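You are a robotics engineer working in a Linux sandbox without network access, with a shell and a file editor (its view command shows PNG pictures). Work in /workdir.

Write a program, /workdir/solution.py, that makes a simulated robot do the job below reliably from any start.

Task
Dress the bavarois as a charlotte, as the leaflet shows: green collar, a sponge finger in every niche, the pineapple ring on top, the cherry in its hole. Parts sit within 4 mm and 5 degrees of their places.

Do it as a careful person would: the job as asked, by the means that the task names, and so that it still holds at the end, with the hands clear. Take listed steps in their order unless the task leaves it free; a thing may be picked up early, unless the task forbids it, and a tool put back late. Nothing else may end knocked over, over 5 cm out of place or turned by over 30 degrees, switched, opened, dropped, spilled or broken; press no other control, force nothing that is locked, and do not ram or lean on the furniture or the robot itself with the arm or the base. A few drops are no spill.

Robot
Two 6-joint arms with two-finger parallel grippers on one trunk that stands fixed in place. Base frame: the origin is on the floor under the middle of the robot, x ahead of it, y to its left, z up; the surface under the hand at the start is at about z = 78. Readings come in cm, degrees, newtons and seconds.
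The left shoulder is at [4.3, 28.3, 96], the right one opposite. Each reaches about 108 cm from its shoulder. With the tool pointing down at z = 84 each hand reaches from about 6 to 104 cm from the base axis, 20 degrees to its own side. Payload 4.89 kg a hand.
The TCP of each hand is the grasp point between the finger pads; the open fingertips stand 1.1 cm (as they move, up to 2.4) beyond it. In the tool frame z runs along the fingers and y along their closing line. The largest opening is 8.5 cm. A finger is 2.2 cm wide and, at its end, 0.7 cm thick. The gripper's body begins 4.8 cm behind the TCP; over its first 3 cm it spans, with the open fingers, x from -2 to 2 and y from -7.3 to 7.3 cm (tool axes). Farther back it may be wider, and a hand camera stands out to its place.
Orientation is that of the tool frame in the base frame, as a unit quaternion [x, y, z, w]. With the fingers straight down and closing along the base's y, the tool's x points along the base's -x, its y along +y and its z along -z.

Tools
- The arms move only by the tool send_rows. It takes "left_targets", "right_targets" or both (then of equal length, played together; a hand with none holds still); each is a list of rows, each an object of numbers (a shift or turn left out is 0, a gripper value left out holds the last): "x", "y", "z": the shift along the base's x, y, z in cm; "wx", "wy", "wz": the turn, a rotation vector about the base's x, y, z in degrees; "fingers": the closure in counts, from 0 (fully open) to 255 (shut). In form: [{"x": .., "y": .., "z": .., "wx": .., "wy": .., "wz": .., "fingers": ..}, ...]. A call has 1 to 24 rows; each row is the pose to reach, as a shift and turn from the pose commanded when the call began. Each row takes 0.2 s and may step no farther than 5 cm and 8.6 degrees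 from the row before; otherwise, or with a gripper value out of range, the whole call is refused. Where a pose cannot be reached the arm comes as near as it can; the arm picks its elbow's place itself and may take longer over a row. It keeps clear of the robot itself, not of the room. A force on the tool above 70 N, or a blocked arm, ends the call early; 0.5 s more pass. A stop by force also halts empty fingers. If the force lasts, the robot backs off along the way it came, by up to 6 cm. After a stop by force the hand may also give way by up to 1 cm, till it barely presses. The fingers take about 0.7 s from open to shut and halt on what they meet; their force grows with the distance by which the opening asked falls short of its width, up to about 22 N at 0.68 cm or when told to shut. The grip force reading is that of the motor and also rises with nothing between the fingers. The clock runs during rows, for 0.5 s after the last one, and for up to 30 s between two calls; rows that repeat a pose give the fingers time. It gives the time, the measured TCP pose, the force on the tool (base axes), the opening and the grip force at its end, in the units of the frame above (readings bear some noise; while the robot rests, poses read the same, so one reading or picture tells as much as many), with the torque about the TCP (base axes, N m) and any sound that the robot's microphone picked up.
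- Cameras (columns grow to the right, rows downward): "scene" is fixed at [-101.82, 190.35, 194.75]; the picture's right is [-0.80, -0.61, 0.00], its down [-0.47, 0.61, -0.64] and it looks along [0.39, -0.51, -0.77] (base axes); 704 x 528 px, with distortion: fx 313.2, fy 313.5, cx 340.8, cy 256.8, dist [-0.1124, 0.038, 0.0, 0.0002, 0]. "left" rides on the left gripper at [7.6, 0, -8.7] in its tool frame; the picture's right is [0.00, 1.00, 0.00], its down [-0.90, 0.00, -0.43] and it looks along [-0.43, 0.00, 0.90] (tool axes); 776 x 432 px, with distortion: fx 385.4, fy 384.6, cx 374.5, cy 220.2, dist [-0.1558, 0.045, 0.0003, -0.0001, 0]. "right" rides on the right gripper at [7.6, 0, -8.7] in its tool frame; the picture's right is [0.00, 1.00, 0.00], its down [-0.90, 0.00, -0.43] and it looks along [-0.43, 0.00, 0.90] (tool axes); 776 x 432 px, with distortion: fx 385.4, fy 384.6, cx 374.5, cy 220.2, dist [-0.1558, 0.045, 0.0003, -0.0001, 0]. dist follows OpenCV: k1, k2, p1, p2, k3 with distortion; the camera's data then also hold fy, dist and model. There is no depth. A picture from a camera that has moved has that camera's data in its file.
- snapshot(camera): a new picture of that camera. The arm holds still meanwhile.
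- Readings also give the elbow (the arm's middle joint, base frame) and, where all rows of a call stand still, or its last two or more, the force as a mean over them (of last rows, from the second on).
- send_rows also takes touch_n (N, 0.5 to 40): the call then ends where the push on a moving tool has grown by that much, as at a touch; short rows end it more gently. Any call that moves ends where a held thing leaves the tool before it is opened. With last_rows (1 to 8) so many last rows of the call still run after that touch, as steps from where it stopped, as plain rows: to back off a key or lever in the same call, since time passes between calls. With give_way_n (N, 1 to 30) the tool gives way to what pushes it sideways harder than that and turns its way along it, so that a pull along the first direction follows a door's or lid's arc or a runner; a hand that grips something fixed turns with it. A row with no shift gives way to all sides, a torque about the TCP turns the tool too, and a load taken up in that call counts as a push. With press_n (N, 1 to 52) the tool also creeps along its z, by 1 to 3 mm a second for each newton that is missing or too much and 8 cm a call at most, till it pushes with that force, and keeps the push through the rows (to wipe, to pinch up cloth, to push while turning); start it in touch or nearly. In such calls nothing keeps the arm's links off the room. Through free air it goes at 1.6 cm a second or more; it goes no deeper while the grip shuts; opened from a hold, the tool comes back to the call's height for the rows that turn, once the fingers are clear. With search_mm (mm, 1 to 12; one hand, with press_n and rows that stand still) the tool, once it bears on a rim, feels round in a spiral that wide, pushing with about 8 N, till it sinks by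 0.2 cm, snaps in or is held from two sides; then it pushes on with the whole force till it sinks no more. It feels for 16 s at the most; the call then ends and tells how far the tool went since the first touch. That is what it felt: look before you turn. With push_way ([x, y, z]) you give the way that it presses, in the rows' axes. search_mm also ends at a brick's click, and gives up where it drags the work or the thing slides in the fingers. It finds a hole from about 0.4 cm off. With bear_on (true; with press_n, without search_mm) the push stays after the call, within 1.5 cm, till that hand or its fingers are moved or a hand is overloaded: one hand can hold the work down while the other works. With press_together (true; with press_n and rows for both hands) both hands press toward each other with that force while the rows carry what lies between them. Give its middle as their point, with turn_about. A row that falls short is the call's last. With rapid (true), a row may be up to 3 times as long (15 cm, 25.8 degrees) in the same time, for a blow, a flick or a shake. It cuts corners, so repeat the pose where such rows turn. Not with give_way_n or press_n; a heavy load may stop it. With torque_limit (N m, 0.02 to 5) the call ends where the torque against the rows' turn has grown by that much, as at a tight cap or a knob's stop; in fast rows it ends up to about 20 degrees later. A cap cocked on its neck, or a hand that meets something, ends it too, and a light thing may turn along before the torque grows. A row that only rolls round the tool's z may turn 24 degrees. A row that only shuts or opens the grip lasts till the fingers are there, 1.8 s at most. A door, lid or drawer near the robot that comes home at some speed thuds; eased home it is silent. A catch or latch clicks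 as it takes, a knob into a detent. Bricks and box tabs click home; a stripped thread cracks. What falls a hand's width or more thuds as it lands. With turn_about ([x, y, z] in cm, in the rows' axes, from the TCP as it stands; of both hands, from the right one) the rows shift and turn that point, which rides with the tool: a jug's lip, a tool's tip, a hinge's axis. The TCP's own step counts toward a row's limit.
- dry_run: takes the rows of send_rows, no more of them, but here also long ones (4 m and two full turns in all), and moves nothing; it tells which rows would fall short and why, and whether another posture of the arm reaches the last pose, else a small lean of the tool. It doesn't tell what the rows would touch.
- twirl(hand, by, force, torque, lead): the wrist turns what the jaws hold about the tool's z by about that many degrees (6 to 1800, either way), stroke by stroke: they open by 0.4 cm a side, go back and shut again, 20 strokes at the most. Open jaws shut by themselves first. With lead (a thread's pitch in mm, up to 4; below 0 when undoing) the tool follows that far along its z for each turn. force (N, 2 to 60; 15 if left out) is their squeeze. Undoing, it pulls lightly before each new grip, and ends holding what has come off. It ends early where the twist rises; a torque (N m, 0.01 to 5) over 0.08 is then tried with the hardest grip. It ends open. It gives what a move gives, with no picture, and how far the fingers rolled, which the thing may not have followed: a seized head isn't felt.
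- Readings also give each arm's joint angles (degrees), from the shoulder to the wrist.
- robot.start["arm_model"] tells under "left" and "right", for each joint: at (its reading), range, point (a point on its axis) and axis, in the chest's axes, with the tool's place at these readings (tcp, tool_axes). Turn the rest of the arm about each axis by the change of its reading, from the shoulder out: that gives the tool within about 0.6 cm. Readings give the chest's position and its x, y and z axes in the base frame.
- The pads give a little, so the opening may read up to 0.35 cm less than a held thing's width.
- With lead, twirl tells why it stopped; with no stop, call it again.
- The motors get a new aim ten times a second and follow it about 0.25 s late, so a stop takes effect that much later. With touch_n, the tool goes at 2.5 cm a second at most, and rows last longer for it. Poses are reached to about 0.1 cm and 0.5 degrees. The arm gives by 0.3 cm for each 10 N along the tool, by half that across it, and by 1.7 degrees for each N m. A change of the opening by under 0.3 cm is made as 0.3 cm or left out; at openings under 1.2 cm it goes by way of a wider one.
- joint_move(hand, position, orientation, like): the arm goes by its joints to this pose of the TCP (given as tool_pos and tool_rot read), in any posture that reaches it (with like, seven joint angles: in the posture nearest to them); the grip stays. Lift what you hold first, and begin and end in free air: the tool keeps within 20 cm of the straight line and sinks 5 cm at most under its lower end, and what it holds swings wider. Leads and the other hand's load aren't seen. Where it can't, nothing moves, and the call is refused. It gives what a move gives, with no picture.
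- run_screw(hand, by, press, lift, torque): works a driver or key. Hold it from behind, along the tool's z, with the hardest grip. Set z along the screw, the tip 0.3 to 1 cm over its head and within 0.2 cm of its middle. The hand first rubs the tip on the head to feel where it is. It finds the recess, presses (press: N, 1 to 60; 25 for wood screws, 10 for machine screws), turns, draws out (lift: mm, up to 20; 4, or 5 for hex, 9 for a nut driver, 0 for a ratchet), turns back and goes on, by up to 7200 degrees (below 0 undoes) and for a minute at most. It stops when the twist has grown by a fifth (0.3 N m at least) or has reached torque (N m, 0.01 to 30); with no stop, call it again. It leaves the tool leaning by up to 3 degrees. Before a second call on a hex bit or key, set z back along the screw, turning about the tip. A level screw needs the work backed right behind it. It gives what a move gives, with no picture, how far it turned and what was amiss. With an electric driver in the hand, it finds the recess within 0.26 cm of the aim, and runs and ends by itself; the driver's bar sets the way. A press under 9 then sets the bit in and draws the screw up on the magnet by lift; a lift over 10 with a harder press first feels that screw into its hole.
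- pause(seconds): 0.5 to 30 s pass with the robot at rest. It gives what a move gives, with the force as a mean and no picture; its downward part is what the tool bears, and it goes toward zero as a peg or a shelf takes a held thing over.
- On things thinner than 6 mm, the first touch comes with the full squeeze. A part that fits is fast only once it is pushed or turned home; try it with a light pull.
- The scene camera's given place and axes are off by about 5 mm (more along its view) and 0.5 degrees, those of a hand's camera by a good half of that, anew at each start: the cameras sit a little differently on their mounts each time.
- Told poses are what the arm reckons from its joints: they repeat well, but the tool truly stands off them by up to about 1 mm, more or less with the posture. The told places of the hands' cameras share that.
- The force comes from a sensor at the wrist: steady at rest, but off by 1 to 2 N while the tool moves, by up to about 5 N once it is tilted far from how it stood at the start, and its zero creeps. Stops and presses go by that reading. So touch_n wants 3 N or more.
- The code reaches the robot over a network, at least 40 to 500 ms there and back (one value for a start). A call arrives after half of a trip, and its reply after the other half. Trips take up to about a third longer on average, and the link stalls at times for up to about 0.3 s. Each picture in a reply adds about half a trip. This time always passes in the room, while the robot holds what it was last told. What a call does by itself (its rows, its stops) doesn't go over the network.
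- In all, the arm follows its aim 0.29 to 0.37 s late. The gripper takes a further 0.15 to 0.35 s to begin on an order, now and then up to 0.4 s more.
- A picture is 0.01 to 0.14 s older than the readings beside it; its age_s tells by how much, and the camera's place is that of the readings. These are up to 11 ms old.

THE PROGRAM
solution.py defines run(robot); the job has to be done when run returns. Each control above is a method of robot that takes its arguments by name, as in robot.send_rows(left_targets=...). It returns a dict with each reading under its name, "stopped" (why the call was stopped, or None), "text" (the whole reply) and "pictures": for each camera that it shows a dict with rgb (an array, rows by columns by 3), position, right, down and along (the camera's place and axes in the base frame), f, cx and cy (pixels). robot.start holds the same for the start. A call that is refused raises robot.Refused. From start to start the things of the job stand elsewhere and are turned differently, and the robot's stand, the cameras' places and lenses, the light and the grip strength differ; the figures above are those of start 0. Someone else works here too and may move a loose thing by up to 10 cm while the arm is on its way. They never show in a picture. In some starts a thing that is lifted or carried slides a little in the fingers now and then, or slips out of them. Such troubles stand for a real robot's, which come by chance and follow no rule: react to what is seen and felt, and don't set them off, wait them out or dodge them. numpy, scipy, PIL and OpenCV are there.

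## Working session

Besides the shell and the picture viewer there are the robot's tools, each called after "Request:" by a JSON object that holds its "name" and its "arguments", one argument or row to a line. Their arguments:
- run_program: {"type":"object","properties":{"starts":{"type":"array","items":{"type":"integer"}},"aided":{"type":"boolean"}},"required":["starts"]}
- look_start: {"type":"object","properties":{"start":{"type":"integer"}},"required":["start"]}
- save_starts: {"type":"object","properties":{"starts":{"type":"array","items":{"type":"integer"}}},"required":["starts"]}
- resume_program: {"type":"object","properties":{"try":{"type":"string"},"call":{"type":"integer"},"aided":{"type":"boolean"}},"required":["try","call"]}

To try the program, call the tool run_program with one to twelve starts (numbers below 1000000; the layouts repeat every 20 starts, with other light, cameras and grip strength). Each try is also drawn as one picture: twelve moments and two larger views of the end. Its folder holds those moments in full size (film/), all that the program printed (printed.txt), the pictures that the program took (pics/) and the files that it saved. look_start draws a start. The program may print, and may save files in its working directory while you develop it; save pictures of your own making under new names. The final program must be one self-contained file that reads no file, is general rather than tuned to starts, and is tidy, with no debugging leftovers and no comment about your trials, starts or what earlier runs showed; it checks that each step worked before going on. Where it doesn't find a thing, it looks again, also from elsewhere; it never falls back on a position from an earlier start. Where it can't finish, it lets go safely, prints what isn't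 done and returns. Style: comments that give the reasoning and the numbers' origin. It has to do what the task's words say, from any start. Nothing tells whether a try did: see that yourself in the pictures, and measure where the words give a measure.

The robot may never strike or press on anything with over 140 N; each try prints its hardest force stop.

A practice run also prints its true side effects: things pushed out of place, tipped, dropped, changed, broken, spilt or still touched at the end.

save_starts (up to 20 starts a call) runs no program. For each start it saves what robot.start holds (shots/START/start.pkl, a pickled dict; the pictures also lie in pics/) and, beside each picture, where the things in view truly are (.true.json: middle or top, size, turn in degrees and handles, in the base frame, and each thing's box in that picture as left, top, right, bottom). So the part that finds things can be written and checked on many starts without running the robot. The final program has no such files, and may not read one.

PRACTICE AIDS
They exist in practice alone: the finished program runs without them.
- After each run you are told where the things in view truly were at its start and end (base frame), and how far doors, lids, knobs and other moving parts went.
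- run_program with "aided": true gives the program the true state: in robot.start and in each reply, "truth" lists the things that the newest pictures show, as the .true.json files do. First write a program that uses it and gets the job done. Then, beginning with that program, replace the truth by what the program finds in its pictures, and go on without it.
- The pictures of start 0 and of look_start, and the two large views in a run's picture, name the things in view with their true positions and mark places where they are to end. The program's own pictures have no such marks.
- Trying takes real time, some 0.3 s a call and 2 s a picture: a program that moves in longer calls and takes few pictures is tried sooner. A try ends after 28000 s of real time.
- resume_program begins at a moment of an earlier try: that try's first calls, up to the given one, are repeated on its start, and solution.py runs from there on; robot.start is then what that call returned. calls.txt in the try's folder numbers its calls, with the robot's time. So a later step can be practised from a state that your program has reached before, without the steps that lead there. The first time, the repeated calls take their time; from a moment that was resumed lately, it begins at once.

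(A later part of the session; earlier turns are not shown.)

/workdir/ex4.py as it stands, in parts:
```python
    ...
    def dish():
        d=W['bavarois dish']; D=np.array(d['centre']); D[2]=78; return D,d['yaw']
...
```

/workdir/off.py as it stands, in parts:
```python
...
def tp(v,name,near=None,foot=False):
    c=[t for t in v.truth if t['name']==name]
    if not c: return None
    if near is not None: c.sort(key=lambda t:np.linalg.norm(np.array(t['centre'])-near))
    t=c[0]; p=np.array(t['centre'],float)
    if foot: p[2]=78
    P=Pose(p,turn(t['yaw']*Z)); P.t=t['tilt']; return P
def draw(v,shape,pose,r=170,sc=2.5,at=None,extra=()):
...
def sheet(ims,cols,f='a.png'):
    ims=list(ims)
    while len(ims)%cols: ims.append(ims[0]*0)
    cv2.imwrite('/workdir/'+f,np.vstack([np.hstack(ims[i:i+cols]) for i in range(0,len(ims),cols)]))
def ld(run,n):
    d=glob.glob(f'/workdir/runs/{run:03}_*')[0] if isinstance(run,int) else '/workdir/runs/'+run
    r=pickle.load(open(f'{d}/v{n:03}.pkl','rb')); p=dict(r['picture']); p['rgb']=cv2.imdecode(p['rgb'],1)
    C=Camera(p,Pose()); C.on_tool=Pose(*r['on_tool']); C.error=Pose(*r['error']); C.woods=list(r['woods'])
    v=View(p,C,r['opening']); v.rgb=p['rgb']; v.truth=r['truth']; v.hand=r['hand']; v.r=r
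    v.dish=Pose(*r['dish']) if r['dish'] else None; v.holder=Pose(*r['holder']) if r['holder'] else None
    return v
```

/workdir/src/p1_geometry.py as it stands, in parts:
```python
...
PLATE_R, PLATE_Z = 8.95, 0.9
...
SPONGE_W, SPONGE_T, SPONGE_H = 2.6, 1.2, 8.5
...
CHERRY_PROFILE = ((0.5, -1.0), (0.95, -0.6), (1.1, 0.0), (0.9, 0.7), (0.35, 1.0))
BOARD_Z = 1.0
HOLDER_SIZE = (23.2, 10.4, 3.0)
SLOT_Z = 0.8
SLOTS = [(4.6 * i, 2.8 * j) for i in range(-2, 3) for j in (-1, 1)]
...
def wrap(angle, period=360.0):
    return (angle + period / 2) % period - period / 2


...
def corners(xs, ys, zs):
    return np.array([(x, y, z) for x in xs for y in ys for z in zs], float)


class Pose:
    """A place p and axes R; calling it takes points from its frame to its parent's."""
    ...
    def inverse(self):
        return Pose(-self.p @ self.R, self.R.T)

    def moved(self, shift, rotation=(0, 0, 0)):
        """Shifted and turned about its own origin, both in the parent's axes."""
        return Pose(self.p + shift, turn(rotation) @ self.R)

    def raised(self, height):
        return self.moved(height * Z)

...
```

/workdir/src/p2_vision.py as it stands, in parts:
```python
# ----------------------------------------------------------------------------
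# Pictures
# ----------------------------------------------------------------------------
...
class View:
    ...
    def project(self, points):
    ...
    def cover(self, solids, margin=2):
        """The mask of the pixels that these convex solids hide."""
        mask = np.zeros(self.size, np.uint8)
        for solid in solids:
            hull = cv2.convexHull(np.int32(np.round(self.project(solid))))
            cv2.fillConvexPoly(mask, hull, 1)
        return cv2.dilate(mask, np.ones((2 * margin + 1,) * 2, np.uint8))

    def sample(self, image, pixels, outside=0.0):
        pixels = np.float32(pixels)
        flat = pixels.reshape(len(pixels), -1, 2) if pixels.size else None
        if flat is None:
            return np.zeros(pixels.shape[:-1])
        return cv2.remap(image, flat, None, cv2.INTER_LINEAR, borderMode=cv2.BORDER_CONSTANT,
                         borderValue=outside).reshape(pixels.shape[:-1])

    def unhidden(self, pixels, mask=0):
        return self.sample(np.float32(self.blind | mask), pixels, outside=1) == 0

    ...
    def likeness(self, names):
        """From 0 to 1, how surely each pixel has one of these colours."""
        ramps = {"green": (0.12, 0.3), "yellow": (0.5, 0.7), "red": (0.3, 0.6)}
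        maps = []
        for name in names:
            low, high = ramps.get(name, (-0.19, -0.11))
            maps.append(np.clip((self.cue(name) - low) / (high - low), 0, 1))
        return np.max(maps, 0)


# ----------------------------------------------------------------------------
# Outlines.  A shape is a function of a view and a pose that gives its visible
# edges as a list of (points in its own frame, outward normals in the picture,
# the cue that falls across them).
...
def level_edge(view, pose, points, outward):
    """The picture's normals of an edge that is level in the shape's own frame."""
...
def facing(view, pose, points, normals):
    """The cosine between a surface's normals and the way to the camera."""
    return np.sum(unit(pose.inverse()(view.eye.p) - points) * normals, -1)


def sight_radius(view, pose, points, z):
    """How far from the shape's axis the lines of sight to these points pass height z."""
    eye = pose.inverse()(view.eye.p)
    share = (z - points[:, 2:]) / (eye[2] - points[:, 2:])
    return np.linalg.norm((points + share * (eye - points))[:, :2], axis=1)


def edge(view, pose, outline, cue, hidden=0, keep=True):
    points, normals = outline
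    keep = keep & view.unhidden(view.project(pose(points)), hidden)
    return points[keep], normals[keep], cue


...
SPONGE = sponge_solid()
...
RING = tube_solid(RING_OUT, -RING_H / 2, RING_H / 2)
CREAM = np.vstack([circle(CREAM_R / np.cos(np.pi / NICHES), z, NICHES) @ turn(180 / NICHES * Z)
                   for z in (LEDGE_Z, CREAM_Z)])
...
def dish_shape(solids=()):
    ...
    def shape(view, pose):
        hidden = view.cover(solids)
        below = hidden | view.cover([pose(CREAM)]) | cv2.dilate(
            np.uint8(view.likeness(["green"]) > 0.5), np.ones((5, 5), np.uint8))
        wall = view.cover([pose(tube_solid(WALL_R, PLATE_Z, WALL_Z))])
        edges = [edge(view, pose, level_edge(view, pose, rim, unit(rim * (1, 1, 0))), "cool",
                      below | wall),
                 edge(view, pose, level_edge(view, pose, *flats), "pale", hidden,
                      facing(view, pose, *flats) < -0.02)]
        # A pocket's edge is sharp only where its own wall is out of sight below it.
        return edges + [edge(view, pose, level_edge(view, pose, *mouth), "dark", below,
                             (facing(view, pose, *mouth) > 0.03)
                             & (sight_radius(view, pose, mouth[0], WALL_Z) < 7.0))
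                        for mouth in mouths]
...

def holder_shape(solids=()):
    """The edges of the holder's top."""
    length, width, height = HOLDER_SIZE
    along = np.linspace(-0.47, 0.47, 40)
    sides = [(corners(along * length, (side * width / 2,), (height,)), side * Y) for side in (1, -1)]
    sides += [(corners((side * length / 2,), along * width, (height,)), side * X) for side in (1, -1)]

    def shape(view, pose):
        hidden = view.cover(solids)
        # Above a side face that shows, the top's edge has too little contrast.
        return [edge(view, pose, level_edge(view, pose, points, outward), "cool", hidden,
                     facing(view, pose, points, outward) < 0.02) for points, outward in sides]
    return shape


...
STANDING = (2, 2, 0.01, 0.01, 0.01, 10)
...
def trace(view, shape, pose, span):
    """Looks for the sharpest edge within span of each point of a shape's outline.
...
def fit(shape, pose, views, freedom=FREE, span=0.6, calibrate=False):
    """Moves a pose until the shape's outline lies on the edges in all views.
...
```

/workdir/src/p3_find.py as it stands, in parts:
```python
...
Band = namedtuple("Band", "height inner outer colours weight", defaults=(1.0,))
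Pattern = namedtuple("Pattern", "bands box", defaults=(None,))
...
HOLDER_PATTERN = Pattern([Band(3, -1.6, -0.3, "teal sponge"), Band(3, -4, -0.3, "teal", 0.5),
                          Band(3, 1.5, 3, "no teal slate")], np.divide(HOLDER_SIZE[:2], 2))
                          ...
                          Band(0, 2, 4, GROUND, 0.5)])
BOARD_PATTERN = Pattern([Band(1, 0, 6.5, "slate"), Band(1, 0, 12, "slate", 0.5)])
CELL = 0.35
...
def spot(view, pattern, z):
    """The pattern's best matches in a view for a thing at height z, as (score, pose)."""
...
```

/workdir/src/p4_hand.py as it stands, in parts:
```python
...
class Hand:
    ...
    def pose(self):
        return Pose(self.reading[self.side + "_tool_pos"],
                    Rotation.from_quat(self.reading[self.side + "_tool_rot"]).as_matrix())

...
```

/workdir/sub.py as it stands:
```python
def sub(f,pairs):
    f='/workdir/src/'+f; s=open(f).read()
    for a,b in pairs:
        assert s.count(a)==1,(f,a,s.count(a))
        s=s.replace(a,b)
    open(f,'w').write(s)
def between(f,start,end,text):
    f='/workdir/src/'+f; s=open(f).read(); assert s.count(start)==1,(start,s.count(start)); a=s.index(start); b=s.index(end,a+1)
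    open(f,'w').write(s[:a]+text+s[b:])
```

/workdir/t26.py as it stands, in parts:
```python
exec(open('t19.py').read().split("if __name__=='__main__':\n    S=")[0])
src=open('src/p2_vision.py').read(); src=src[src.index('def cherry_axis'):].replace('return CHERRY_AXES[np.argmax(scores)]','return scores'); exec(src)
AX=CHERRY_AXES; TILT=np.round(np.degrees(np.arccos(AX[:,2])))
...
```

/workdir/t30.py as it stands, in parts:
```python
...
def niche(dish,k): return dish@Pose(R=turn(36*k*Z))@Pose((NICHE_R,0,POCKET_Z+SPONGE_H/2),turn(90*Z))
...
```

View /workdir/a.png

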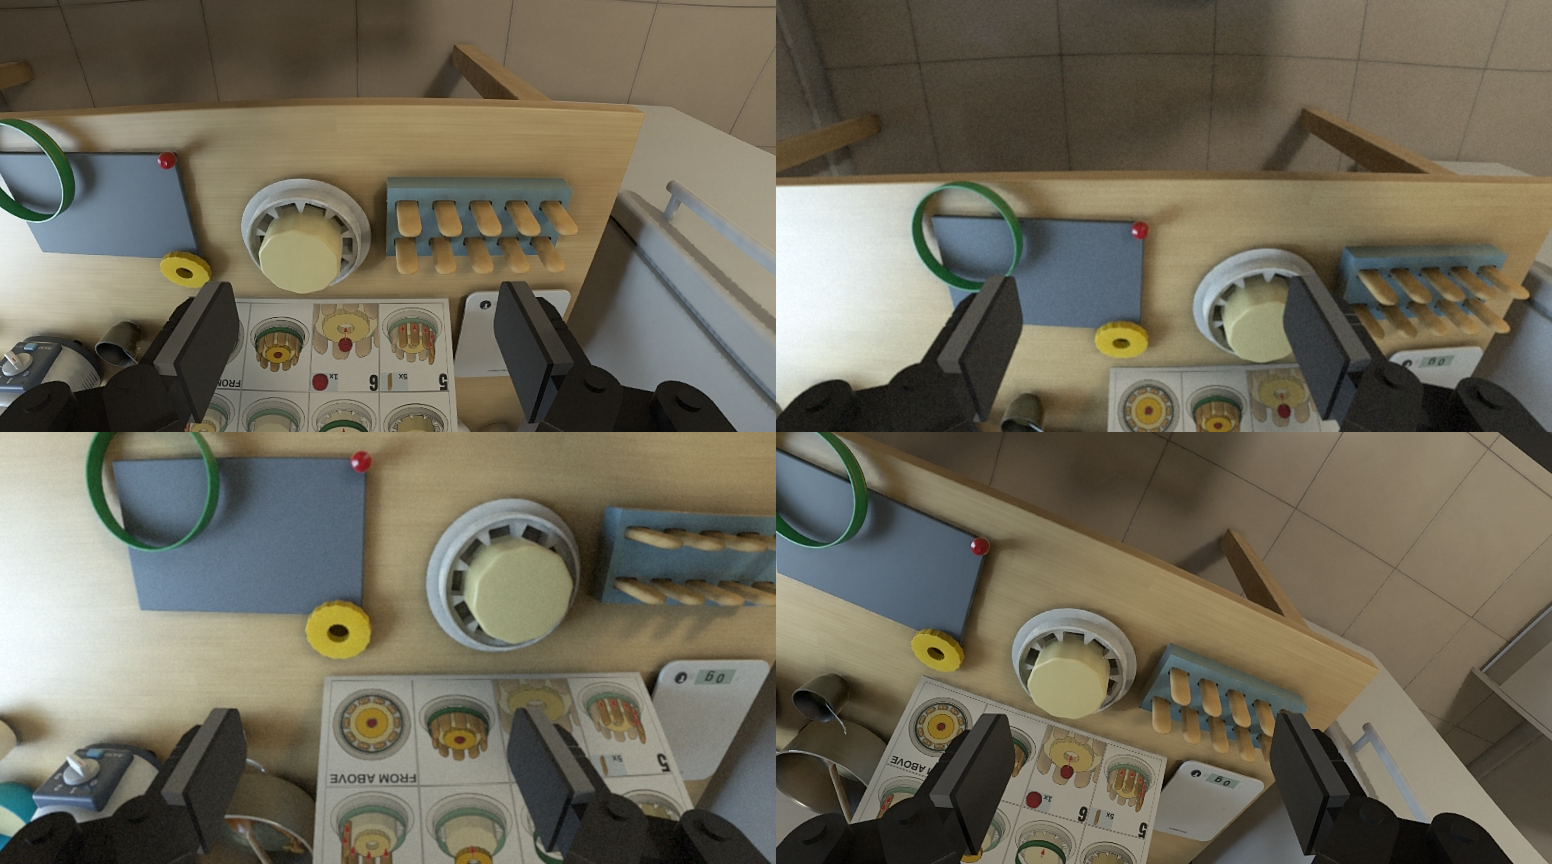

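```bash
cd /workdir && cat sub.py && python - <<'E'
from sub import *
between('src/p2_vision.py','def holder_shape','# ----------------------------------------------------------------------------\n# Measuring by outlines','''def box_shape(size, solids=()):
    """A bluish box on the table, as holder and board are.  Above a side face that shows,
    the top's edge has too little contrast, so there the foot's edge is taken."""
    length, width, height = size
    along = np.linspace(-0.47, 0.47, 40)
    sides = [(corners(along * length, (side * width / 2,), (0,)), side * Y) for side in (1, -1)]
    sides += [(corners((side * length / 2,), along * width, (0,)), side * X) for side in (1, -1)]

    def shape(view, pose):
        hidden = view.cover(solids) | view.mask(["green", "yellow", "red"])
        edges = []
        for foot, outward in sides:
            shows = facing(view, pose, foot, outward) > 0.02
            points = foot + np.outer(~shows, height * Z)
            edges.append(edge(view, pose, level_edge(view, pose, points, outward), "cool", hidden))
        return edges
    return shape


''')
sub('src/p2_vision.py',[('''        below = hidden | view.cover([pose(CREAM)]) | cv2.dilate(
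            np.uint8(view.likeness(["green"]) > 0.5), np.ones((5, 5), np.uint8))
''','''        below = hidden | view.cover([pose(CREAM)]) | view.mask(["green"])
'''),('''        return np.max(maps, 0)
''','''        return np.max(maps, 0)

    def mask(self, names):
        """The pixels that have one of these colours, with a margin."""
        return cv2.dilate(np.uint8(self.likeness(names) > 0.5), np.ones((5, 5), np.uint8))
''')])
sub('src/p1_geometry.py',[('BOARD_Z = 1.0\n','BOARD_SIZE = (27.0, 17.0, 1.0)\n')])
sub('src/p3_find.py',[('BOARD_PATTERN = Pattern([Band(1, 0, 6.5, "slate"), Band(1, 0, 12, "slate", 0.5)])',
'''BOARD_PATTERN = Pattern([Band(1, -9, -0.3, "slate green yellow red"), Band(1, -9, -0.3, "slate"),
                         Band(1, 1, 2.5, "no slate")], np.divide(BOARD_SIZE[:2], 2))''')])
E
cat > t32.py <<'E'
exec(open('off.py').read())
def best_standing(views, pattern, shape, yaws):
    matches = sorted(((score, pose, view) for view in views for score, pose in spot(view, pattern, 78)[:3]), key=lambda match: -match[0])[:6]
    fits = [(score,fit(shape(pose), pose.moved(0, yaw * Z), [view], STANDING, 1.2)) for score, pose, view in matches for yaw in yaws]
    return fits
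hs=lambda pose:box_shape(HOLDER_SIZE,[(pose @ Pose((*xy, SLOT_Z + SPONGE_H / 2)))(SPONGE) for xy in SLOTS])
for d in sorted(glob.glob('runs/014_*')):
    r=os.path.basename(d); vs=[ld(r,n) for n in range(1,6)]
    for name,pat,sh in (('biscuit holder',HOLDER_PATTERN,hs),('garnish board',BOARD_PATTERN,lambda p:box_shape(BOARD_SIZE))):
        T=[t for t in (tp(v,name) for v in vs) if t is not None][0]
        fs=best_standing(vs,pat,sh,(0,))
        print(r,name[-6:],' | '.join('%.2f %.2f/%d e%.1f,%.0f'%(s,f.support,f.count,np.linalg.norm((f.pose.p-T.p)[:2]),wrap(f.pose.yaw-T.yaw,180)) for s,f in fs))
E
python t32.py
```

```text
def sub(f,pairs):
    f='/workdir/src/'+f; s=open(f).read()
    for a,b in pairs:
        assert s.count(a)==1,(f,a,s.count(a))
        s=s.replace(a,b)
    open(f,'w').write(s)
def between(f,start,end,text):
    f='/workdir/src/'+f; s=open(f).read(); assert s.count(start)==1,(start,s.count(start)); a=s.index(start); b=s.index(end,a+1)
    open(f,'w').write(s[:a]+text+s[b:])Traceback (most recent call last):
  File "<stdin>", line 2, in <module>
  File "/workdir/sub.py", line 8, in between
    f='/workdir/src/'+f; s=open(f).read(); assert s.count(start)==1,(start,s.count(start)); a=s.index(start); b=s.index(end,a+1)
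                           ~~~~^^^
FileNotFoundError: [Errno 2] No such file or directory: '/workdir/src/src/p2_vision.py'
Traceback (most recent call last):
  File "/workdir/t32.py", line 11, in <module>
    fs=best_standing(vs,pat,sh,(0,))
  File "/workdir/t32.py", line 4, in best_standing
    fits = [(score,fit(shape(pose), pose.moved(0, yaw * Z), [view], STANDING, 1.2)) for score, pose, view in matches for yaw in yaws]
                       ~~~~~^^^^^^
  File "/workdir/t32.py", line 6, in <lambda>
    hs=lambda pose:box_shape(HOLDER_SIZE,[(pose @ Pose((*xy, SLOT_Z + SPONGE_H / 2)))(SPONGE) for xy in SLOTS])
                   ^^^^^^^^^
NameError: name 'box_shape' is not defined. Did you mean: 'convex_shape'?
```

```bash
cd /workdir && cp -r src src_014 && python - <<'E'
from sub import *
between('p2_vision.py','def holder_shape','# ----------------------------------------------------------------------------\n# Measuring by outlines','''def box_shape(size, solids=()):
    """A bluish box on the table, as holder and board are.  Above a side face that shows,
    the top's edge has too little contrast, so there the foot's edge is taken."""
    length, width, height = size
    along = np.linspace(-0.47, 0.47, 40)
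    sides = [(corners(along * length, (side * width / 2,), (0,)), side * Y) for side in (1, -1)]
    sides += [(corners((side * length / 2,), along * width, (0,)), side * X) for side in (1, -1)]

    def shape(view, pose):
        hidden = view.cover(solids) | view.mask(["green", "yellow", "red"])
        edges = []
        for foot, outward in sides:
            shows = facing(view, pose, foot, outward) > 0.02
            points = foot + np.outer(~shows, height * Z)
            edges.append(edge(view, pose, level_edge(view, pose, points, outward), "cool", hidden))
        return edges
    return shape


''')
sub('p2_vision.py',[('''        below = hidden | view.cover([pose(CREAM)]) | cv2.dilate(
            np.uint8(view.likeness(["green"]) > 0.5), np.ones((5, 5), np.uint8))
''','''        below = hidden | view.cover([pose(CREAM)]) | view.mask(["green"])
'''),('''        return np.max(maps, 0)
''','''        return np.max(maps, 0)

    def mask(self, names):
        """The pixels that have one of these colours, with a margin."""
        return cv2.dilate(np.uint8(self.likeness(names) > 0.5), np.ones((5, 5), np.uint8))
''')])
sub('p1_geometry.py',[('BOARD_Z = 1.0\n','BOARD_SIZE = (27.0, 17.0, 1.0)\n')])
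sub('p3_find.py',[('BOARD_PATTERN = Pattern([Band(1, 0, 6.5, "slate"), Band(1, 0, 12, "slate", 0.5)])',
'''BOARD_PATTERN = Pattern([Band(1, -9, -0.3, "slate green yellow red"), Band(1, -9, -0.3, "slate"),
                         Band(1, 1, 2.5, "no slate")], np.divide(BOARD_SIZE[:2], 2))''')])
E
python t32.py
```

```text
014_start60 holder 0.56 0.90/87 e0.5,0 | 0.53 0.94/134 e0.3,-0 | 0.52 0.96/87 e0.4,-0 | 0.31 0.51/54 e5.1,-0
014_start60  board 0.85 0.59/72 e0.3,-0 | 0.76 0.66/64 e0.4,-1 | 0.74 0.65/71 e0.2,-0 | 0.70 0.61/63 e0.4,-0 | 0.58 0.72/49 e0.7,-1 | 0.51 0.06/5 e3.9,-30
014_start63 holder 0.51 0.79/86 e0.1,0 | 0.50 0.86/83 e0.3,0 | 0.32 0.39/35 e8.0,-0
014_start63  board 0.85 0.86/115 e0.4,0 | 0.83 0.57/79 e0.5,1 | 0.79 0.65/77 e0.5,1 | 0.49 0.85/85 e0.2,1 | 0.48 0.02/2 e6.1,-47 | 0.48 0.80/74 e0.3,0
014_start65 holder 0.59 0.84/79 e0.8,0 | 0.53 0.94/93 e0.4,-0 | 0.51 0.96/129 e0.4,-0
014_start65  board 0.79 0.59/64 e0.5,-0 | 0.76 0.55/71 e0.2,-1 | 0.75 0.68/80 e0.6,-0 | 0.74 0.68/73 e0.4,-1 | 0.62 0.82/77 e68.3,89 | 0.55 0.25/21 e2.0,-2
014_start67 holder 0.56 0.95/88 e0.2,-0 | 0.53 0.96/94 e0.1,-1 | 0.52 1.00/135 e0.2,-0 | 0.35 0.24/19 e4.3,-43
014_start67  board 0.80 0.60/65 e0.5,-0 | 0.77 0.52/54 e0.1,-0 | 0.75 0.74/75 e0.3,-0 | 0.67 0.72/71 e0.5,-0 | 0.45 0.11/11 e9.1,-16 | 0.41 0.45/72 e63.8,90
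014_start69 holder 0.58 1.00/107 e0.2,0 | 0.50 0.87/75 e0.7,1 | 0.50 0.90/114 e0.7,-0 | 0.43 0.12/12 e4.6,29 | 0.40 0.08/8 e6.9,42 | 0.37 0.15/14 e4.4,36
014_start69  board 0.86 0.78/93 e0.9,-0 | 0.83 0.66/80 e0.6,0 | 0.82 0.71/90 e0.9,0 | 0.79 0.68/67 e0.6,0 | 0.76 0.70/69 e0.6,1 | 0.42 0.78/66 e7.8,-90
014_start70 holder 0.56 0.94/87 e0.4,0 | 0.45 0.70/68 e0.4,-0 | 0.44 0.89/63 e0.7,1 | 0.42 0.47/38 e4.4,0 | 0.35 0.13/10 e10.3,75 | 0.33 0.14/15 e8.1,-65
014_start70  board 0.85 0.89/119 e0.5,-0 | 0.85 0.69/65 e0.3,-0 | 0.82 0.54/73 e0.6,-0 | 0.74 0.54/62 e0.4,-0 | 0.58 0.43/49 e0.6,-2 | 0.41 0.70/48 e7.5,90
014_start71 holder 0.57 0.75/73 e1.2,-0 | 0.54 0.83/85 e0.3,0 | 0.53 0.83/110 e0.5,0 | 0.36 0.40/33 e4.7,1
014_start71  board 0.78 0.70/85 e0.2,-0 | 0.71 0.95/76 e0.2,-0 | 0.68 0.64/56 e0.5,0 | 0.51 0.80/56 e0.2,0 | 0.38 0.03/3 e5.6,42 | 0.38 0.24/24 e89.6,-80
014_start73 holder 0.54 0.87/76 e0.3,-0 | 0.48 0.73/71 e0.7,-0 | 0.45 0.77/107 e0.1,0
014_start73  board 0.82 0.62/77 e0.3,-1 | 0.77 0.41/39 e0.6,-2 | 0.71 0.67/75 e0.3,-1 | 0.68 0.71/61 e0.1,-0 | 0.44 0.13/13 e8.2,-31 | 0.41 0.64/48 e7.2,90
014_start75 holder 0.58 0.91/82 e0.2,-0 | 0.56 1.00/88 e0.5,-0 | 0.49 0.91/115 e0.3,-0 | 0.43 0.41/33 e2.7,-0
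014_start75  board 0.83 0.57/80 e0.4,0 | 0.82 0.41/66 e66.9,-90 | 0.82 0.60/80 e0.4,0 | 0.81 0.60/68 e0.4,-0 | 0.59 0.83/62 e0.7,1 | 0.48 0.27/39 e7.1,0
014_start76 holder 0.58 0.92/84 e0.1,0 | 0.49 0.56/61 e1.2,-0 | 0.33 0.05/4 e5.8,-47 | 0.31 0.41/34 e8.0,-0
014_start76  board 0.81 0.53/70 e0.7,-0 | 0.80 0.30/42 e0.4,-2 | 0.80 0.52/62 e0.3,-1 | 0.60 0.58/61 e0.8,-0 | 0.48 0.72/71 e0.6,-0 | 0.43 0.09/7 e6.2,-28
014_start77 holder 0.57 0.96/93 e0.5,1 | 0.44 0.62/78 e0.3,1
014_start77  board 0.86 0.58/77 e0.1,1 | 0.84 0.56/77 e0.2,1 | 0.81 0.64/74 e0.3,1 | 0.60 0.75/72 e0.2,1 | 0.49 0.28/36 e8.6,1 | 0.42 0.50/62 e6.7,-89
014_start79 holder 0.61 0.85/78 e1.2,-0 | 0.55 0.79/80 e1.0,-0 | 0.40 0.90/82 e0.2,0 | 0.31 0.45/30 e9.8,-90 | 0.30 0.12/8 e4.5,39
014_start79  board 0.86 0.59/70 e0.4,-0 | 0.85 0.57/69 e0.2,0 | 0.55 0.33/27 e2.9,-0 | 0.54 0.70/53 e0.2,-0 | 0.52 0.75/58 e0.4,-0 | 0.48 0.54/52 e6.7,-90
```

```bash
cd /workdir && cat > t33.py <<'E'
exec(open('off.py').read())
ims=[]
for r in ('014_start75','014_start65','014_start76'):
    vs=[ld(r,n) for n in range(1,6)]
    ms=sorted(((s,p,v) for v in vs for s,p in spot(v,BOARD_PATTERN,78)[:3]),key=lambda m:-m[0])[:5]
    for i in {'014_start75':(0,1),'014_start65':(0,4),'014_start76':(0,1)}[r]:
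        s,p,v=ms[i]; f=fit(box_shape(BOARD_SIZE),p,[v],STANDING,1.2); print(r,s,f.pose.p,f.pose.yaw,f[1:])
        ims.append(draw(v,box_shape(BOARD_SIZE),f.pose,190,1.35))
sheet(ims,3)
E
python t33.py
```

```text
014_start75 0.8307586312294006 [ 65.73 -44.37  78.  ] 90.24335915696967 (0.5673758865248227, 80)
014_start75 0.8203814625740051 [92.47 17.26 78.  ] 0.1738273065326494 (0.4125, 66)
014_start65 0.786001980304718 [ 60.69 -35.48  78.  ] 90.7274728316289 (0.5925925925925926, 64)
014_start65 0.618781328201294 [87.34 27.41 78.  ] -0.01405761840066945 (0.8191489361702128, 77)
014_start76 0.8087761402130127 [ 68.23 -27.82  78.  ] 95.5716434137904 (0.5263157894736842, 70)
014_start76 0.8039377927780151 [ 67.86 -27.79  78.  ] 94.15841568437833 (0.30434782608695654, 42)
```

View /workdir/a.png

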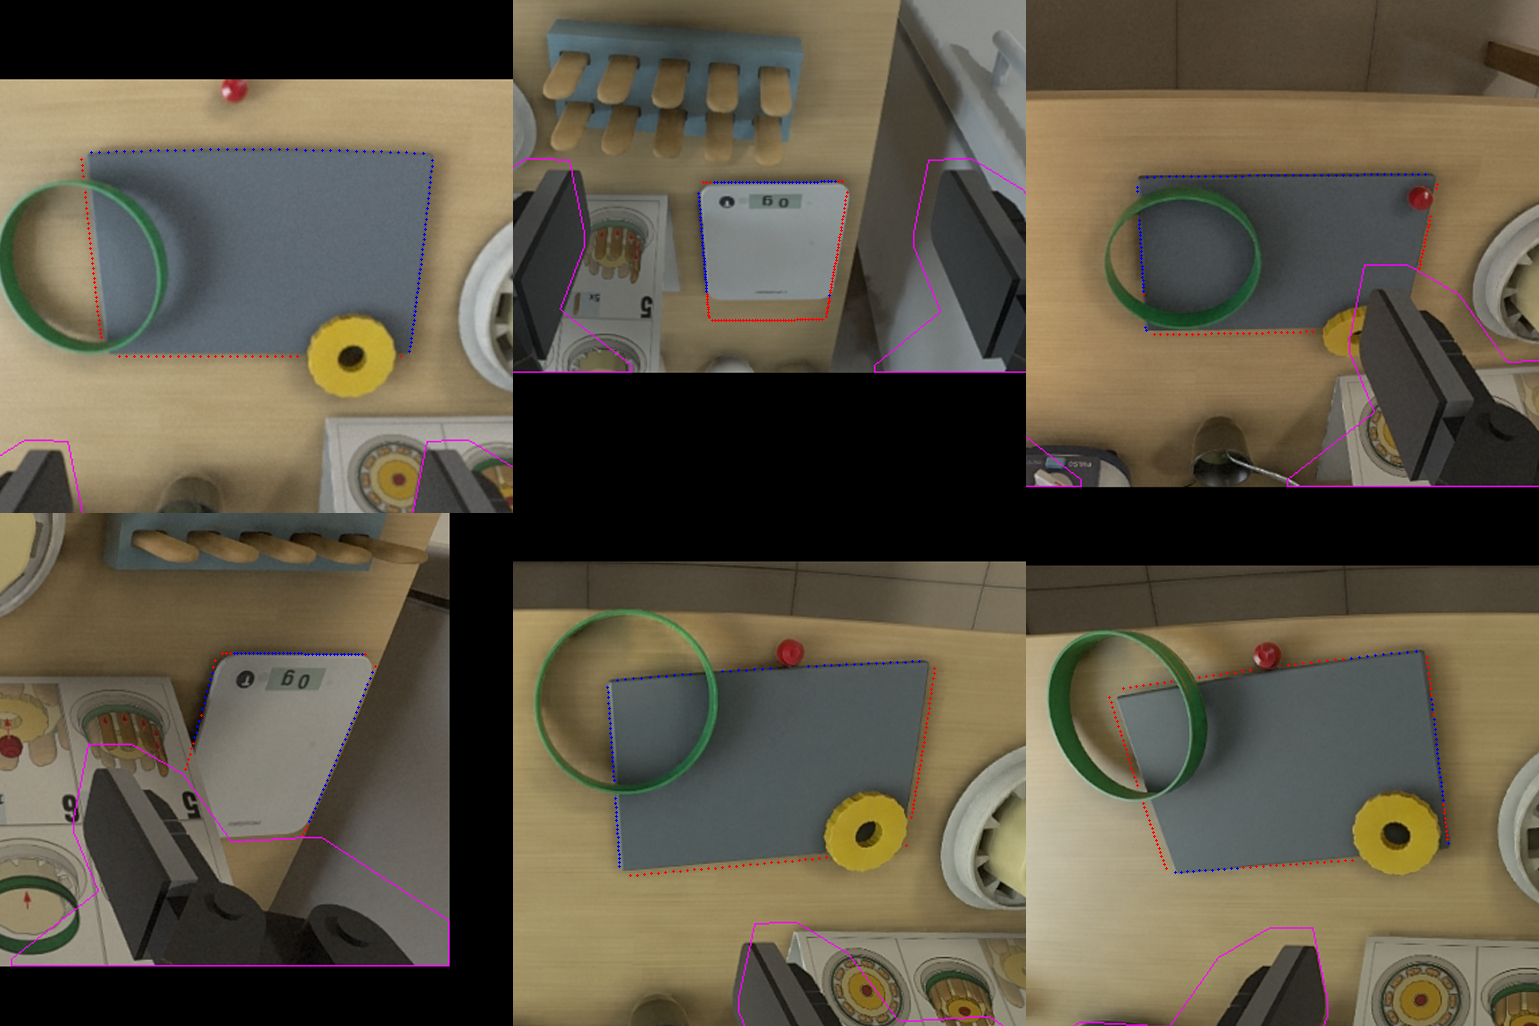

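```bash
cd /workdir && cat > t34.py <<'E'
exec(open('off.py').read())
import itertools
for d in sorted(glob.glob('runs/014_*')):
    r=os.path.basename(d)
    if not os.path.exists(d+'/v020.pkl'): continue
    vs=[ld(r,n) for n in range(18,21)]
    T=[t for t in (tp(v,'garnish board',foot=True) for v in vs) if t is not None]
    if not T: continue
    T=T[0]; size=[t['size'] for t in vs[0].truth if t['name']=='garnish board']
    vv=[ld(r,n) for n in range(2,6)]
    for v in vv: v.camera.error=vs[0].camera.error
    # offsets per side
    out=[]
    for side,(ax,sg) in enumerate(((1,1),(1,-1),(0,1),(0,-1))):
        o=[]
        for v in vs+vv:
            sh=lambda view,pose:[box_shape(BOARD_SIZE)(view,pose)[side]]
            try: t=trace(v,sh,T,0.8)
            except Exception as e: continue
            if t.found.sum()>8:
                n=T.R[:,ax]*sg; o.append(np.median((t.offsets/np.maximum(t.ways@n,0.2))[t.found]))
        out.append(np.round(o,2))
    a=np.median([v.light[tuple(np.int32(v.project(T.raised(1).p))[::-1].clip(0,431))] for v in vv[:1]])
    print(r,size,*out)
E
python t34.py
```

```text
014_start60 [[27.0, 17.0, 1.0]] [-0.24 -0.19 -0.18 -0.37 -0.2  -0.03 -0.2 ] [-0.09 -0.14 -0.16 -0.13 -0.26 -0.26] [ 0.05 -0.07  0.02 -0.09 -0.37  0.13  0.16] [-0.43 -0.37 -0.27 -0.13 -0.3  -0.38]
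014_start65 [[27.0, 17.0, 1.0]] [-0.15 -0.17 -0.19  0.13 -0.06 -0.21] [-0.08 -0.1  -0.06 -0.56 -0.43 -0.17 -0.35] [ 0.02 -0.09  0.01 -0.38 -0.31  0.05 -0.03] [-0.29 -0.27 -0.14 -0.21 -0.32 -0.19]
014_start67 [[27.0, 17.0, 1.0]] [-0.39 -0.44 -0.44 -0.39 -0.27 -0.22 -0.39] [ 0.02 -0.01  0.   -0.18 -0.19] [ 0.06 -0.02  0.08 -0.19 -0.25  0.04  0.06] [-0.35 -0.36 -0.29 -0.21 -0.3  -0.28]
014_start69 [[27.0, 17.0, 1.0]] [-0.32 -0.39 -0.35 -0.53 -0.28 -0.29] [ 0.02 -0.01  0.03 -0.23  0.03  0.07 -0.11] [-0.12 -0.21 -0.17 -0.48 -0.49 -0.15 -0.01] [-0.28 -0.23 -0.04 -0.09 -0.23 -0.29]
014_start70 [[27.0, 17.0, 1.0]] [-0.7  -0.74 -1.02 -0.68 -0.73] [0.46 0.48 0.4  0.24 0.44 0.48 0.41] [-0.03  0.04  0.06 -0.22 -0.05  0.06  0.05] [-0.15 -0.32 -0.51 -0.13 -0.11 -0.35 -0.53]
014_start71 [[27.0, 17.0, 1.0]] [-0.05 -0.11 -0.09 -0.    0.09  0.01 -0.15] [-0.24 -0.22 -0.22 -0.56 -0.37] [-0.16 -0.21 -0.1  -0.5  -0.19 -0.18] [-0.13 -0.18 -0.05 -0.09 -0.02]
014_start73 [[27.0, 17.0, 1.0]] [-0.21 -0.25 -0.22 -0.35 -0.15 -0.06 -0.19] [-0.12 -0.11 -0.15 -0.3  -0.14 -0.19 -0.42] [ 0.04  0.02  0.08 -0.28 -0.34  0.    0.06] [-0.31 -0.33 -0.25 -0.12 -0.21 -0.23]
014_start75 [] [-0.19  0.05  0.09 -0.16 -0.41] [-0.24 -0.37 -0.62 -0.39 -0.14 -0.27] [-0.31 -0.29  0.01 -0.08] [-0.03 -0.05 -0.07 -0.26 -0.21 -0.39 -0.31]
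014_start76 [[27.0, 17.0, 1.0]] [-0.18 -0.19 -0.22 -0.26 -0.15 -0.14 -0.21] [-0.26 -0.2  -0.24 -0.42 -0.18 -0.22 -0.55] [ 0.11  0.01  0.03 -0.02 -0.11  0.13  0.19] [-0.33 -0.26 -0.17 -0.31 -0.31]
014_start77 [[27.0, 17.0, 1.0]] [-0.21 -0.24 -0.02 -0.19 -0.38] [-0.08 -0.2  -0.06 -0.6  -0.36 -0.11 -0.35] [ 0.01 -0.07 -0.09 -0.41 -0.34 -0.02 -0.17] [-0.31  0.07 -0.06 -0.21]
014_start79 [[27.0, 17.0, 1.0]] [-0.3  -0.33 -0.33 -0.19  0.01 -0.16 -0.41] [-0.03 -0.09 -0.02 -0.36 -0.16] [-0.17 -0.26 -0.14 -0.62 -0.52 -0.09 -0.23] [-0.28 -0.28 -0.35 -0.07 -0.14 -0.33 -0.22]
```

```bash
cd /workdir && python - <<'E'
from sub import *
sub('p1_geometry.py',[('BOARD_SIZE = (27.0, 17.0, 1.0)\n','BOARD_SIZE = (26.65, 16.65, 1.0)\n')])
sub('p3_find.py',[('''Band(1, -9, -0.3, "slate green yellow red"), Band(1, -9, -0.3, "slate"),
''','''Band(1, -9, -0.3, "slate"), Band(1, -9, -0.3, "no grey", 0.5),
''')])
E
cat > t32.py <<'E'
exec(open('off.py').read())
def best_standing(views, pattern, shape, yaws):
    matches = sorted(((score, pose, view) for view in views for score, pose in spot(view, pattern, 78)[:3]), key=lambda match: -match[0])[:6]
    fits = [(score,fit(shape(pose), pose.moved(0, yaw * Z), [view], STANDING, 1.2)) for score, pose, view in matches for yaw in yaws]
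    return fits
for d in sorted(glob.glob('runs/01[0-4]_*')):
    r=os.path.basename(d)
    try: vs=[ld(r,n) for n in range(1,6)]
    except Exception: continue
    for name,pat,sh in (('garnish board',BOARD_PATTERN,lambda p:box_shape(BOARD_SIZE)),):
        T=[t for t in (tp(v,name) for v in vs) if t is not None]
        if not T: continue
        T=T[0]
        fs=best_standing(vs,pat,sh,(0,)); fs.sort(key=lambda e:-e[1].support*e[1].count**0.25)
        e=lambda f:np.linalg.norm((f.pose.p-T.p)[:2])
        print(r,' | '.join('%.2f %.2f/%d e%.1f,%.0f'%(s,f.support,f.count,e(f),wrap(f.pose.yaw-T.yaw,180)) for s,f in fs[:2]+[x for x in fs if e(x[1])>2][:1]))
E
python t32.py
```

```text
010_start22 0.89 0.91/119 e0.2,-0 | 0.90 0.89/122 e0.6,-0 | 0.60 0.40/52 e8.7,-0
011_start23 0.83 0.99/138 e0.4,0 | 0.88 0.98/130 e0.0,0 | 0.62 0.40/56 e7.0,0
011_start34 0.76 0.98/142 e0.4,1 | 0.72 0.94/126 e0.1,1 | 0.52 0.13/10 e5.2,-74
012_start23 0.83 1.00/138 e0.3,0 | 0.88 0.99/132 e0.0,0 | 0.59 0.41/58 e7.1,0
012_start27 0.75 0.92/93 e0.3,-0 | 0.80 0.89/91 e0.3,-0 | 0.52 0.50/58 e5.0,-90
012_start29 0.91 0.94/136 e0.5,0 | 0.91 0.88/114 e0.6,0 | 0.56 0.61/67 e6.9,-90
012_start35 0.84 0.81/90 e0.6,0 | 0.88 0.78/107 e0.4,0 | 0.68 0.44/52 e4.2,0
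012_start42 0.92 1.00/136 e0.4,-0 | 0.91 0.99/133 e0.1,-0 | 0.67 0.34/35 e6.4,-0
013_start46 0.81 0.96/103 e0.3,-0 | 0.80 0.92/115 e0.1,-0 | 0.58 0.51/58 e7.4,-90
013_start49 0.92 0.78/111 e0.2,0 | 0.91 0.74/96 e0.8,0 | 0.58 0.59/66 e7.2,-90
013_start54 0.72 0.87/117 e0.5,0 | 0.77 0.74/82 e0.4,0 | 0.48 0.40/63 e6.7,-89
013_start58 0.82 0.96/135 e0.3,-0 | 0.84 0.70/91 e0.2,-0 | 0.61 0.46/58 e5.4,-0
013_start62 0.61 0.83/81 e0.5,-1 | 0.62 0.76/81 e0.1,-0 | 0.61 0.31/38 e6.6,-0
014_start60 0.79 0.98/110 e0.4,-0 | 0.80 0.99/100 e0.4,-0 | 0.59 0.08/8 e4.6,-22
014_start63 0.86 1.00/138 e0.5,0 | 0.89 1.00/133 e0.5,0 | 0.63 0.36/52 e6.7,0
014_start65 0.81 0.99/130 e0.1,-0 | 0.80 0.96/108 e0.3,-0 | 0.53 0.44/50 e7.1,90
014_start67 0.82 0.95/98 e0.2,-0 | 0.76 0.74/82 e0.5,-0 | 0.54 0.12/11 e9.2,-16
014_start69 0.85 0.92/114 e0.9,-0 | 0.83 0.87/115 e0.9,0 | 0.55 0.62/68 e6.6,-90
014_start70 0.87 0.96/130 e0.7,-0 | 0.89 0.93/124 e0.6,-0 | 0.59 0.46/53 e6.8,90
014_start71 0.82 0.78/93 e0.1,0 | 0.71 0.80/70 e0.2,0 | 0.51 0.05/6 e3.8,56
014_start73 0.83 0.98/121 e0.3,-0 | 0.76 0.98/111 e0.2,0 | 0.50 0.36/50 e8.9,0
014_start75 0.88 1.00/141 e0.2,0 | 0.84 0.96/110 e0.2,0 | 0.61 0.38/56 e7.3,0
014_start76 0.82 0.91/111 e0.2,-0 | 0.85 0.80/105 e0.6,-0 | 0.54 0.35/40 e5.0,-1
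014_start77 0.91 0.98/131 e0.4,1 | 0.89 0.78/108 e0.3,1 | 0.64 0.38/53 e8.2,1
014_start79 0.62 0.96/79 e0.1,-0 | 0.90 0.78/98 e0.2,0 | 0.58 0.52/57 e6.9,90
```

```bash
cd /workdir && cat t31.py | head -40; grep -n "niche\|review" runs/014_start73/log.txt | cut -c1-90 | tail -26
```

```text
exec(open('t30.py').read().split("A=[]")[0])
def ab(v,P):
    px=v.project(P(corners((-0.6,0,0.6),(0,),(2.5,3,3.5)))); return np.median(v.sample(v.a,px)),np.median(v.sample(v.b,px)),np.median(v.sample(v.cue('sponge'),px)),v.unhidden(px).mean()
A=[];B=[];C=[];E=[];ims=[]
for d in sorted(glob.glob('runs/014_*')):
    run=os.path.basename(d); L=[l for l in open(d+'/log.txt') if ' niche ' in l]
    if len(L)<20: continue
    for l in L[:10]:
        n=int(re.search(r'#(\d+)',l).group(1)); k=int(l.split()[3]); v=ld(run,n); A.append(ab(v,niche(v.dish,k)))
        if k<8: E.append(ab(v,niche(v.dish,k+1)))
        if A[-1][2]<-0.165 and len(ims)<3: ims.append(v.rgb[:,:,::-1])
    n=int(re.search(r'#(\d+)',L[-1]).group(1)); vs=[ld(run,m) for m in (n-2,n-1,n)]
    for k in range(10): B+=[ab(v,niche(vs[-1].dish,k)) for v in vs]
    if '73' in run: last=vs[0].rgb[:,:,::-1]
    l=[l for l in open(d+'/log.txt') if 'inspect pineapple' in l][-1]; n=int(re.search(r'#(\d+)',l).group(1)); vs=[ld(run,m) for m in (n-1,n)]
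    for k in range(10): C+=[ab(v,niche(vs[-1].dish,k)) for v in vs]
for n,M in (('placed',A),('next',E),('review',B),('empty',C)): print(n); print(np.nanpercentile(M,[0,5,50,95,100],axis=0).T)
sheet(ims+[last],2)
46: 290.9 #39 niche 0 fit([ 66.77 -15.95  83.21] yaw 3.8 tilt 1.5 sup 0.60 n 21) P([0.05 0
56: 325.2 #43 niche 1 fit([ 70.   -14.55  83.22] yaw 39.6 tilt 2.6 sup 0.54 n 19) P([0.1  
67: 363.2 #47 niche 2 fit([ 71.88 -11.57  83.2 ] yaw 76.4 tilt 2.0 sup 0.64 n 23) P([ 0.08
78: 402.9 #51 niche 3 fit([71.61 -8.12 83.16] yaw 112.4 tilt 2.0 sup 0.53 n 10) P([ 0.02 -
88: 436.0 #55 niche 4 fit([69.22 -5.4  83.13] yaw 148.6 tilt 2.1 sup 0.53 n 10) P([ 0.03  
99: 474.5 #59 niche 5 fit([65.56 -4.31 83.09] yaw -176.2 tilt 2.9 sup 0.65 n 17) P([ 0.17 
109: 509.3 #63 niche 6 fit([62.2  -5.86 83.11] yaw -140.1 tilt 2.5 sup 0.55 n 12) P([ 0.15
121: 545.5 #67 niche 7 fit([60.53 -9.02 83.15] yaw -103.6 tilt 1.0 sup 0.50 n 10) P([ 0.02
131: 582.6 #71 niche 8 fit([ 60.96 -12.64  83.18] yaw -67.4 tilt 0.9 sup 0.66 n 23) P([0.0
142: 618.2 #75 niche 9 fit([ 63.21 -15.44  83.15] yaw -30.7 tilt 0.9 sup 0.48 n 10) P([ 0.
157: 754.0 #94 niche 0 fit([ 66.48 -16.19  83.17] yaw 4.3 tilt 3.3 sup 0.35 n 74) P([-0.07
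158: 754.0 #94 niche 1 fit([ 69.85 -14.85  83.08] yaw 41.2 tilt 1.8 sup 0.70 n 87) P([ 0.0
159: 754.0 #94 niche 2 fit([ 71.7  -11.77  83.05] yaw 76.6 tilt 1.6 sup 0.41 n 70) P([ 0.0
160: 754.0 #94 niche 3 fit([71.42 -8.36 83.16] yaw 112.8 tilt 1.5 sup 0.69 n 89) P([-0.11 
161: 754.0 #94 niche 4 fit([69.08 -5.65 83.27] yaw 148.2 tilt 0.5 sup 0.69 n 76) P([-0.07 
162: 754.0 #94 niche 5 fit([65.61 -4.74 83.38] yaw -175.3 tilt 0.7 sup 0.48 n 69) P([-0.04
163: 754.0 #94 niche 6 fit([62.37 -6.1  83.09] yaw -139.6 tilt 3.2 sup 0.53 n 56) P([-0.1 
164: 754.0 #94 niche 7 fit([60.37 -9.17 83.18] yaw -102.1 tilt 0.6 sup 0.13 n 54) P([-0.02
165: 754.0 #94 niche 8 fit([ 60.73 -12.64  83.19] yaw -66.0 tilt 0.9 sup 0.52 n 63) P([-0.
166: 754.0 #94 niche 9 fit([ 63.07 -15.44  83.06] yaw -31.7 tilt 1.4 sup 0.71 n 76) P([-0.
167: 754.0 #94 review collar fit([ 66.11 -10.5   81.89] yaw -85.1 tilt 0.0 sup 0.88 n 68) 
168: 754.0 #94 review pineapple ring fit([ 66.16 -10.5   85.5 ] yaw -85.1 tilt 0.0 sup 0.6
```

```bash
cd /workdir && cat > t35.py <<'E'
exec(open('t30.py').read().split("A=[]")[0])
PTS=corners((-0.7,-0.35,0,0.35,0.7),(0,),np.linspace(2.1,3.6,6))
def red(vs,dish,k,filled):
    P=niche(dish,k); pts=P(PTS); out=[]
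    for v in vs:
        px=v.project(pts)
        others=[niche(dish,j)(SPONGE) for j in filled if j!=k]+[dish.raised(7.5)(RING)]
        keep=v.unhidden(px,v.cover(others,0))&(sight_radius(v,dish,dish.inverse()(pts),PLATE_Z)<PLATE_R-0.2)
        out+=list(v.sample(v.a,px)[keep])
    return (np.median(out) if out else np.nan),len(out)
R=dict(placed=[],next=[],review=[],empty=[])
for d in sorted(glob.glob('runs/014_*')):
    run=os.path.basename(d); L=[l for l in open(d+'/log.txt') if ' niche ' in l]
    if len(L)<20: continue
    for l in L[:10]:
        n=int(re.search(r'#(\d+)',l).group(1)); k=int(l.split()[3]); v=ld(run,n); R['placed'].append(red([v],v.dish,k,range(k)))
        if k<9: R['next'].append(red([v],v.dish,k+1,range(k+1)))
    n=int(re.search(r'#(\d+)',L[-1]).group(1)); vs=[ld(run,m) for m in (n-2,n-1,n)]
    R['review']+=[red(vs,vs[-1].dish,k,range(10)) for k in range(10)]
    l=[l for l in open(d+'/log.txt') if 'inspect pineapple' in l][-1]; n=int(re.search(r'#(\d+)',l).group(1)); vs=[ld(run,m) for m in (n-1,n)]
    R['empty']+=[red(vs,vs[-1].dish,k,()) for k in range(10)]
for n,M in R.items(): print(n,len(M),np.isnan(np.array(M)[:,0]).sum()); print(np.nanpercentile(M,[0,2,10,50,90,98,100],axis=0).T)
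E
python t35.py
```

```text
placed 110 0
[[ 0.15  0.17  0.2   0.25  0.31  0.36  0.38]
 [ 9.    9.   11.   30.   30.   30.   30.  ]]
next 99 0
[[-0.53 -0.52 -0.46 -0.01  0.06  0.08  0.1 ]
 [10.   11.96 15.8  30.   30.   30.   30.  ]]
review 110 2
[[ 0.21  0.21  0.22  0.25  0.33  0.36  0.44]
 [ 0.    2.    5.   43.   87.2  90.   90.  ]]
empty 110 20
[[-0.77 -0.65 -0.43 -0.03  0.07  0.09  0.12]
 [ 0.    0.    0.   30.   60.   60.   60.  ]]
```

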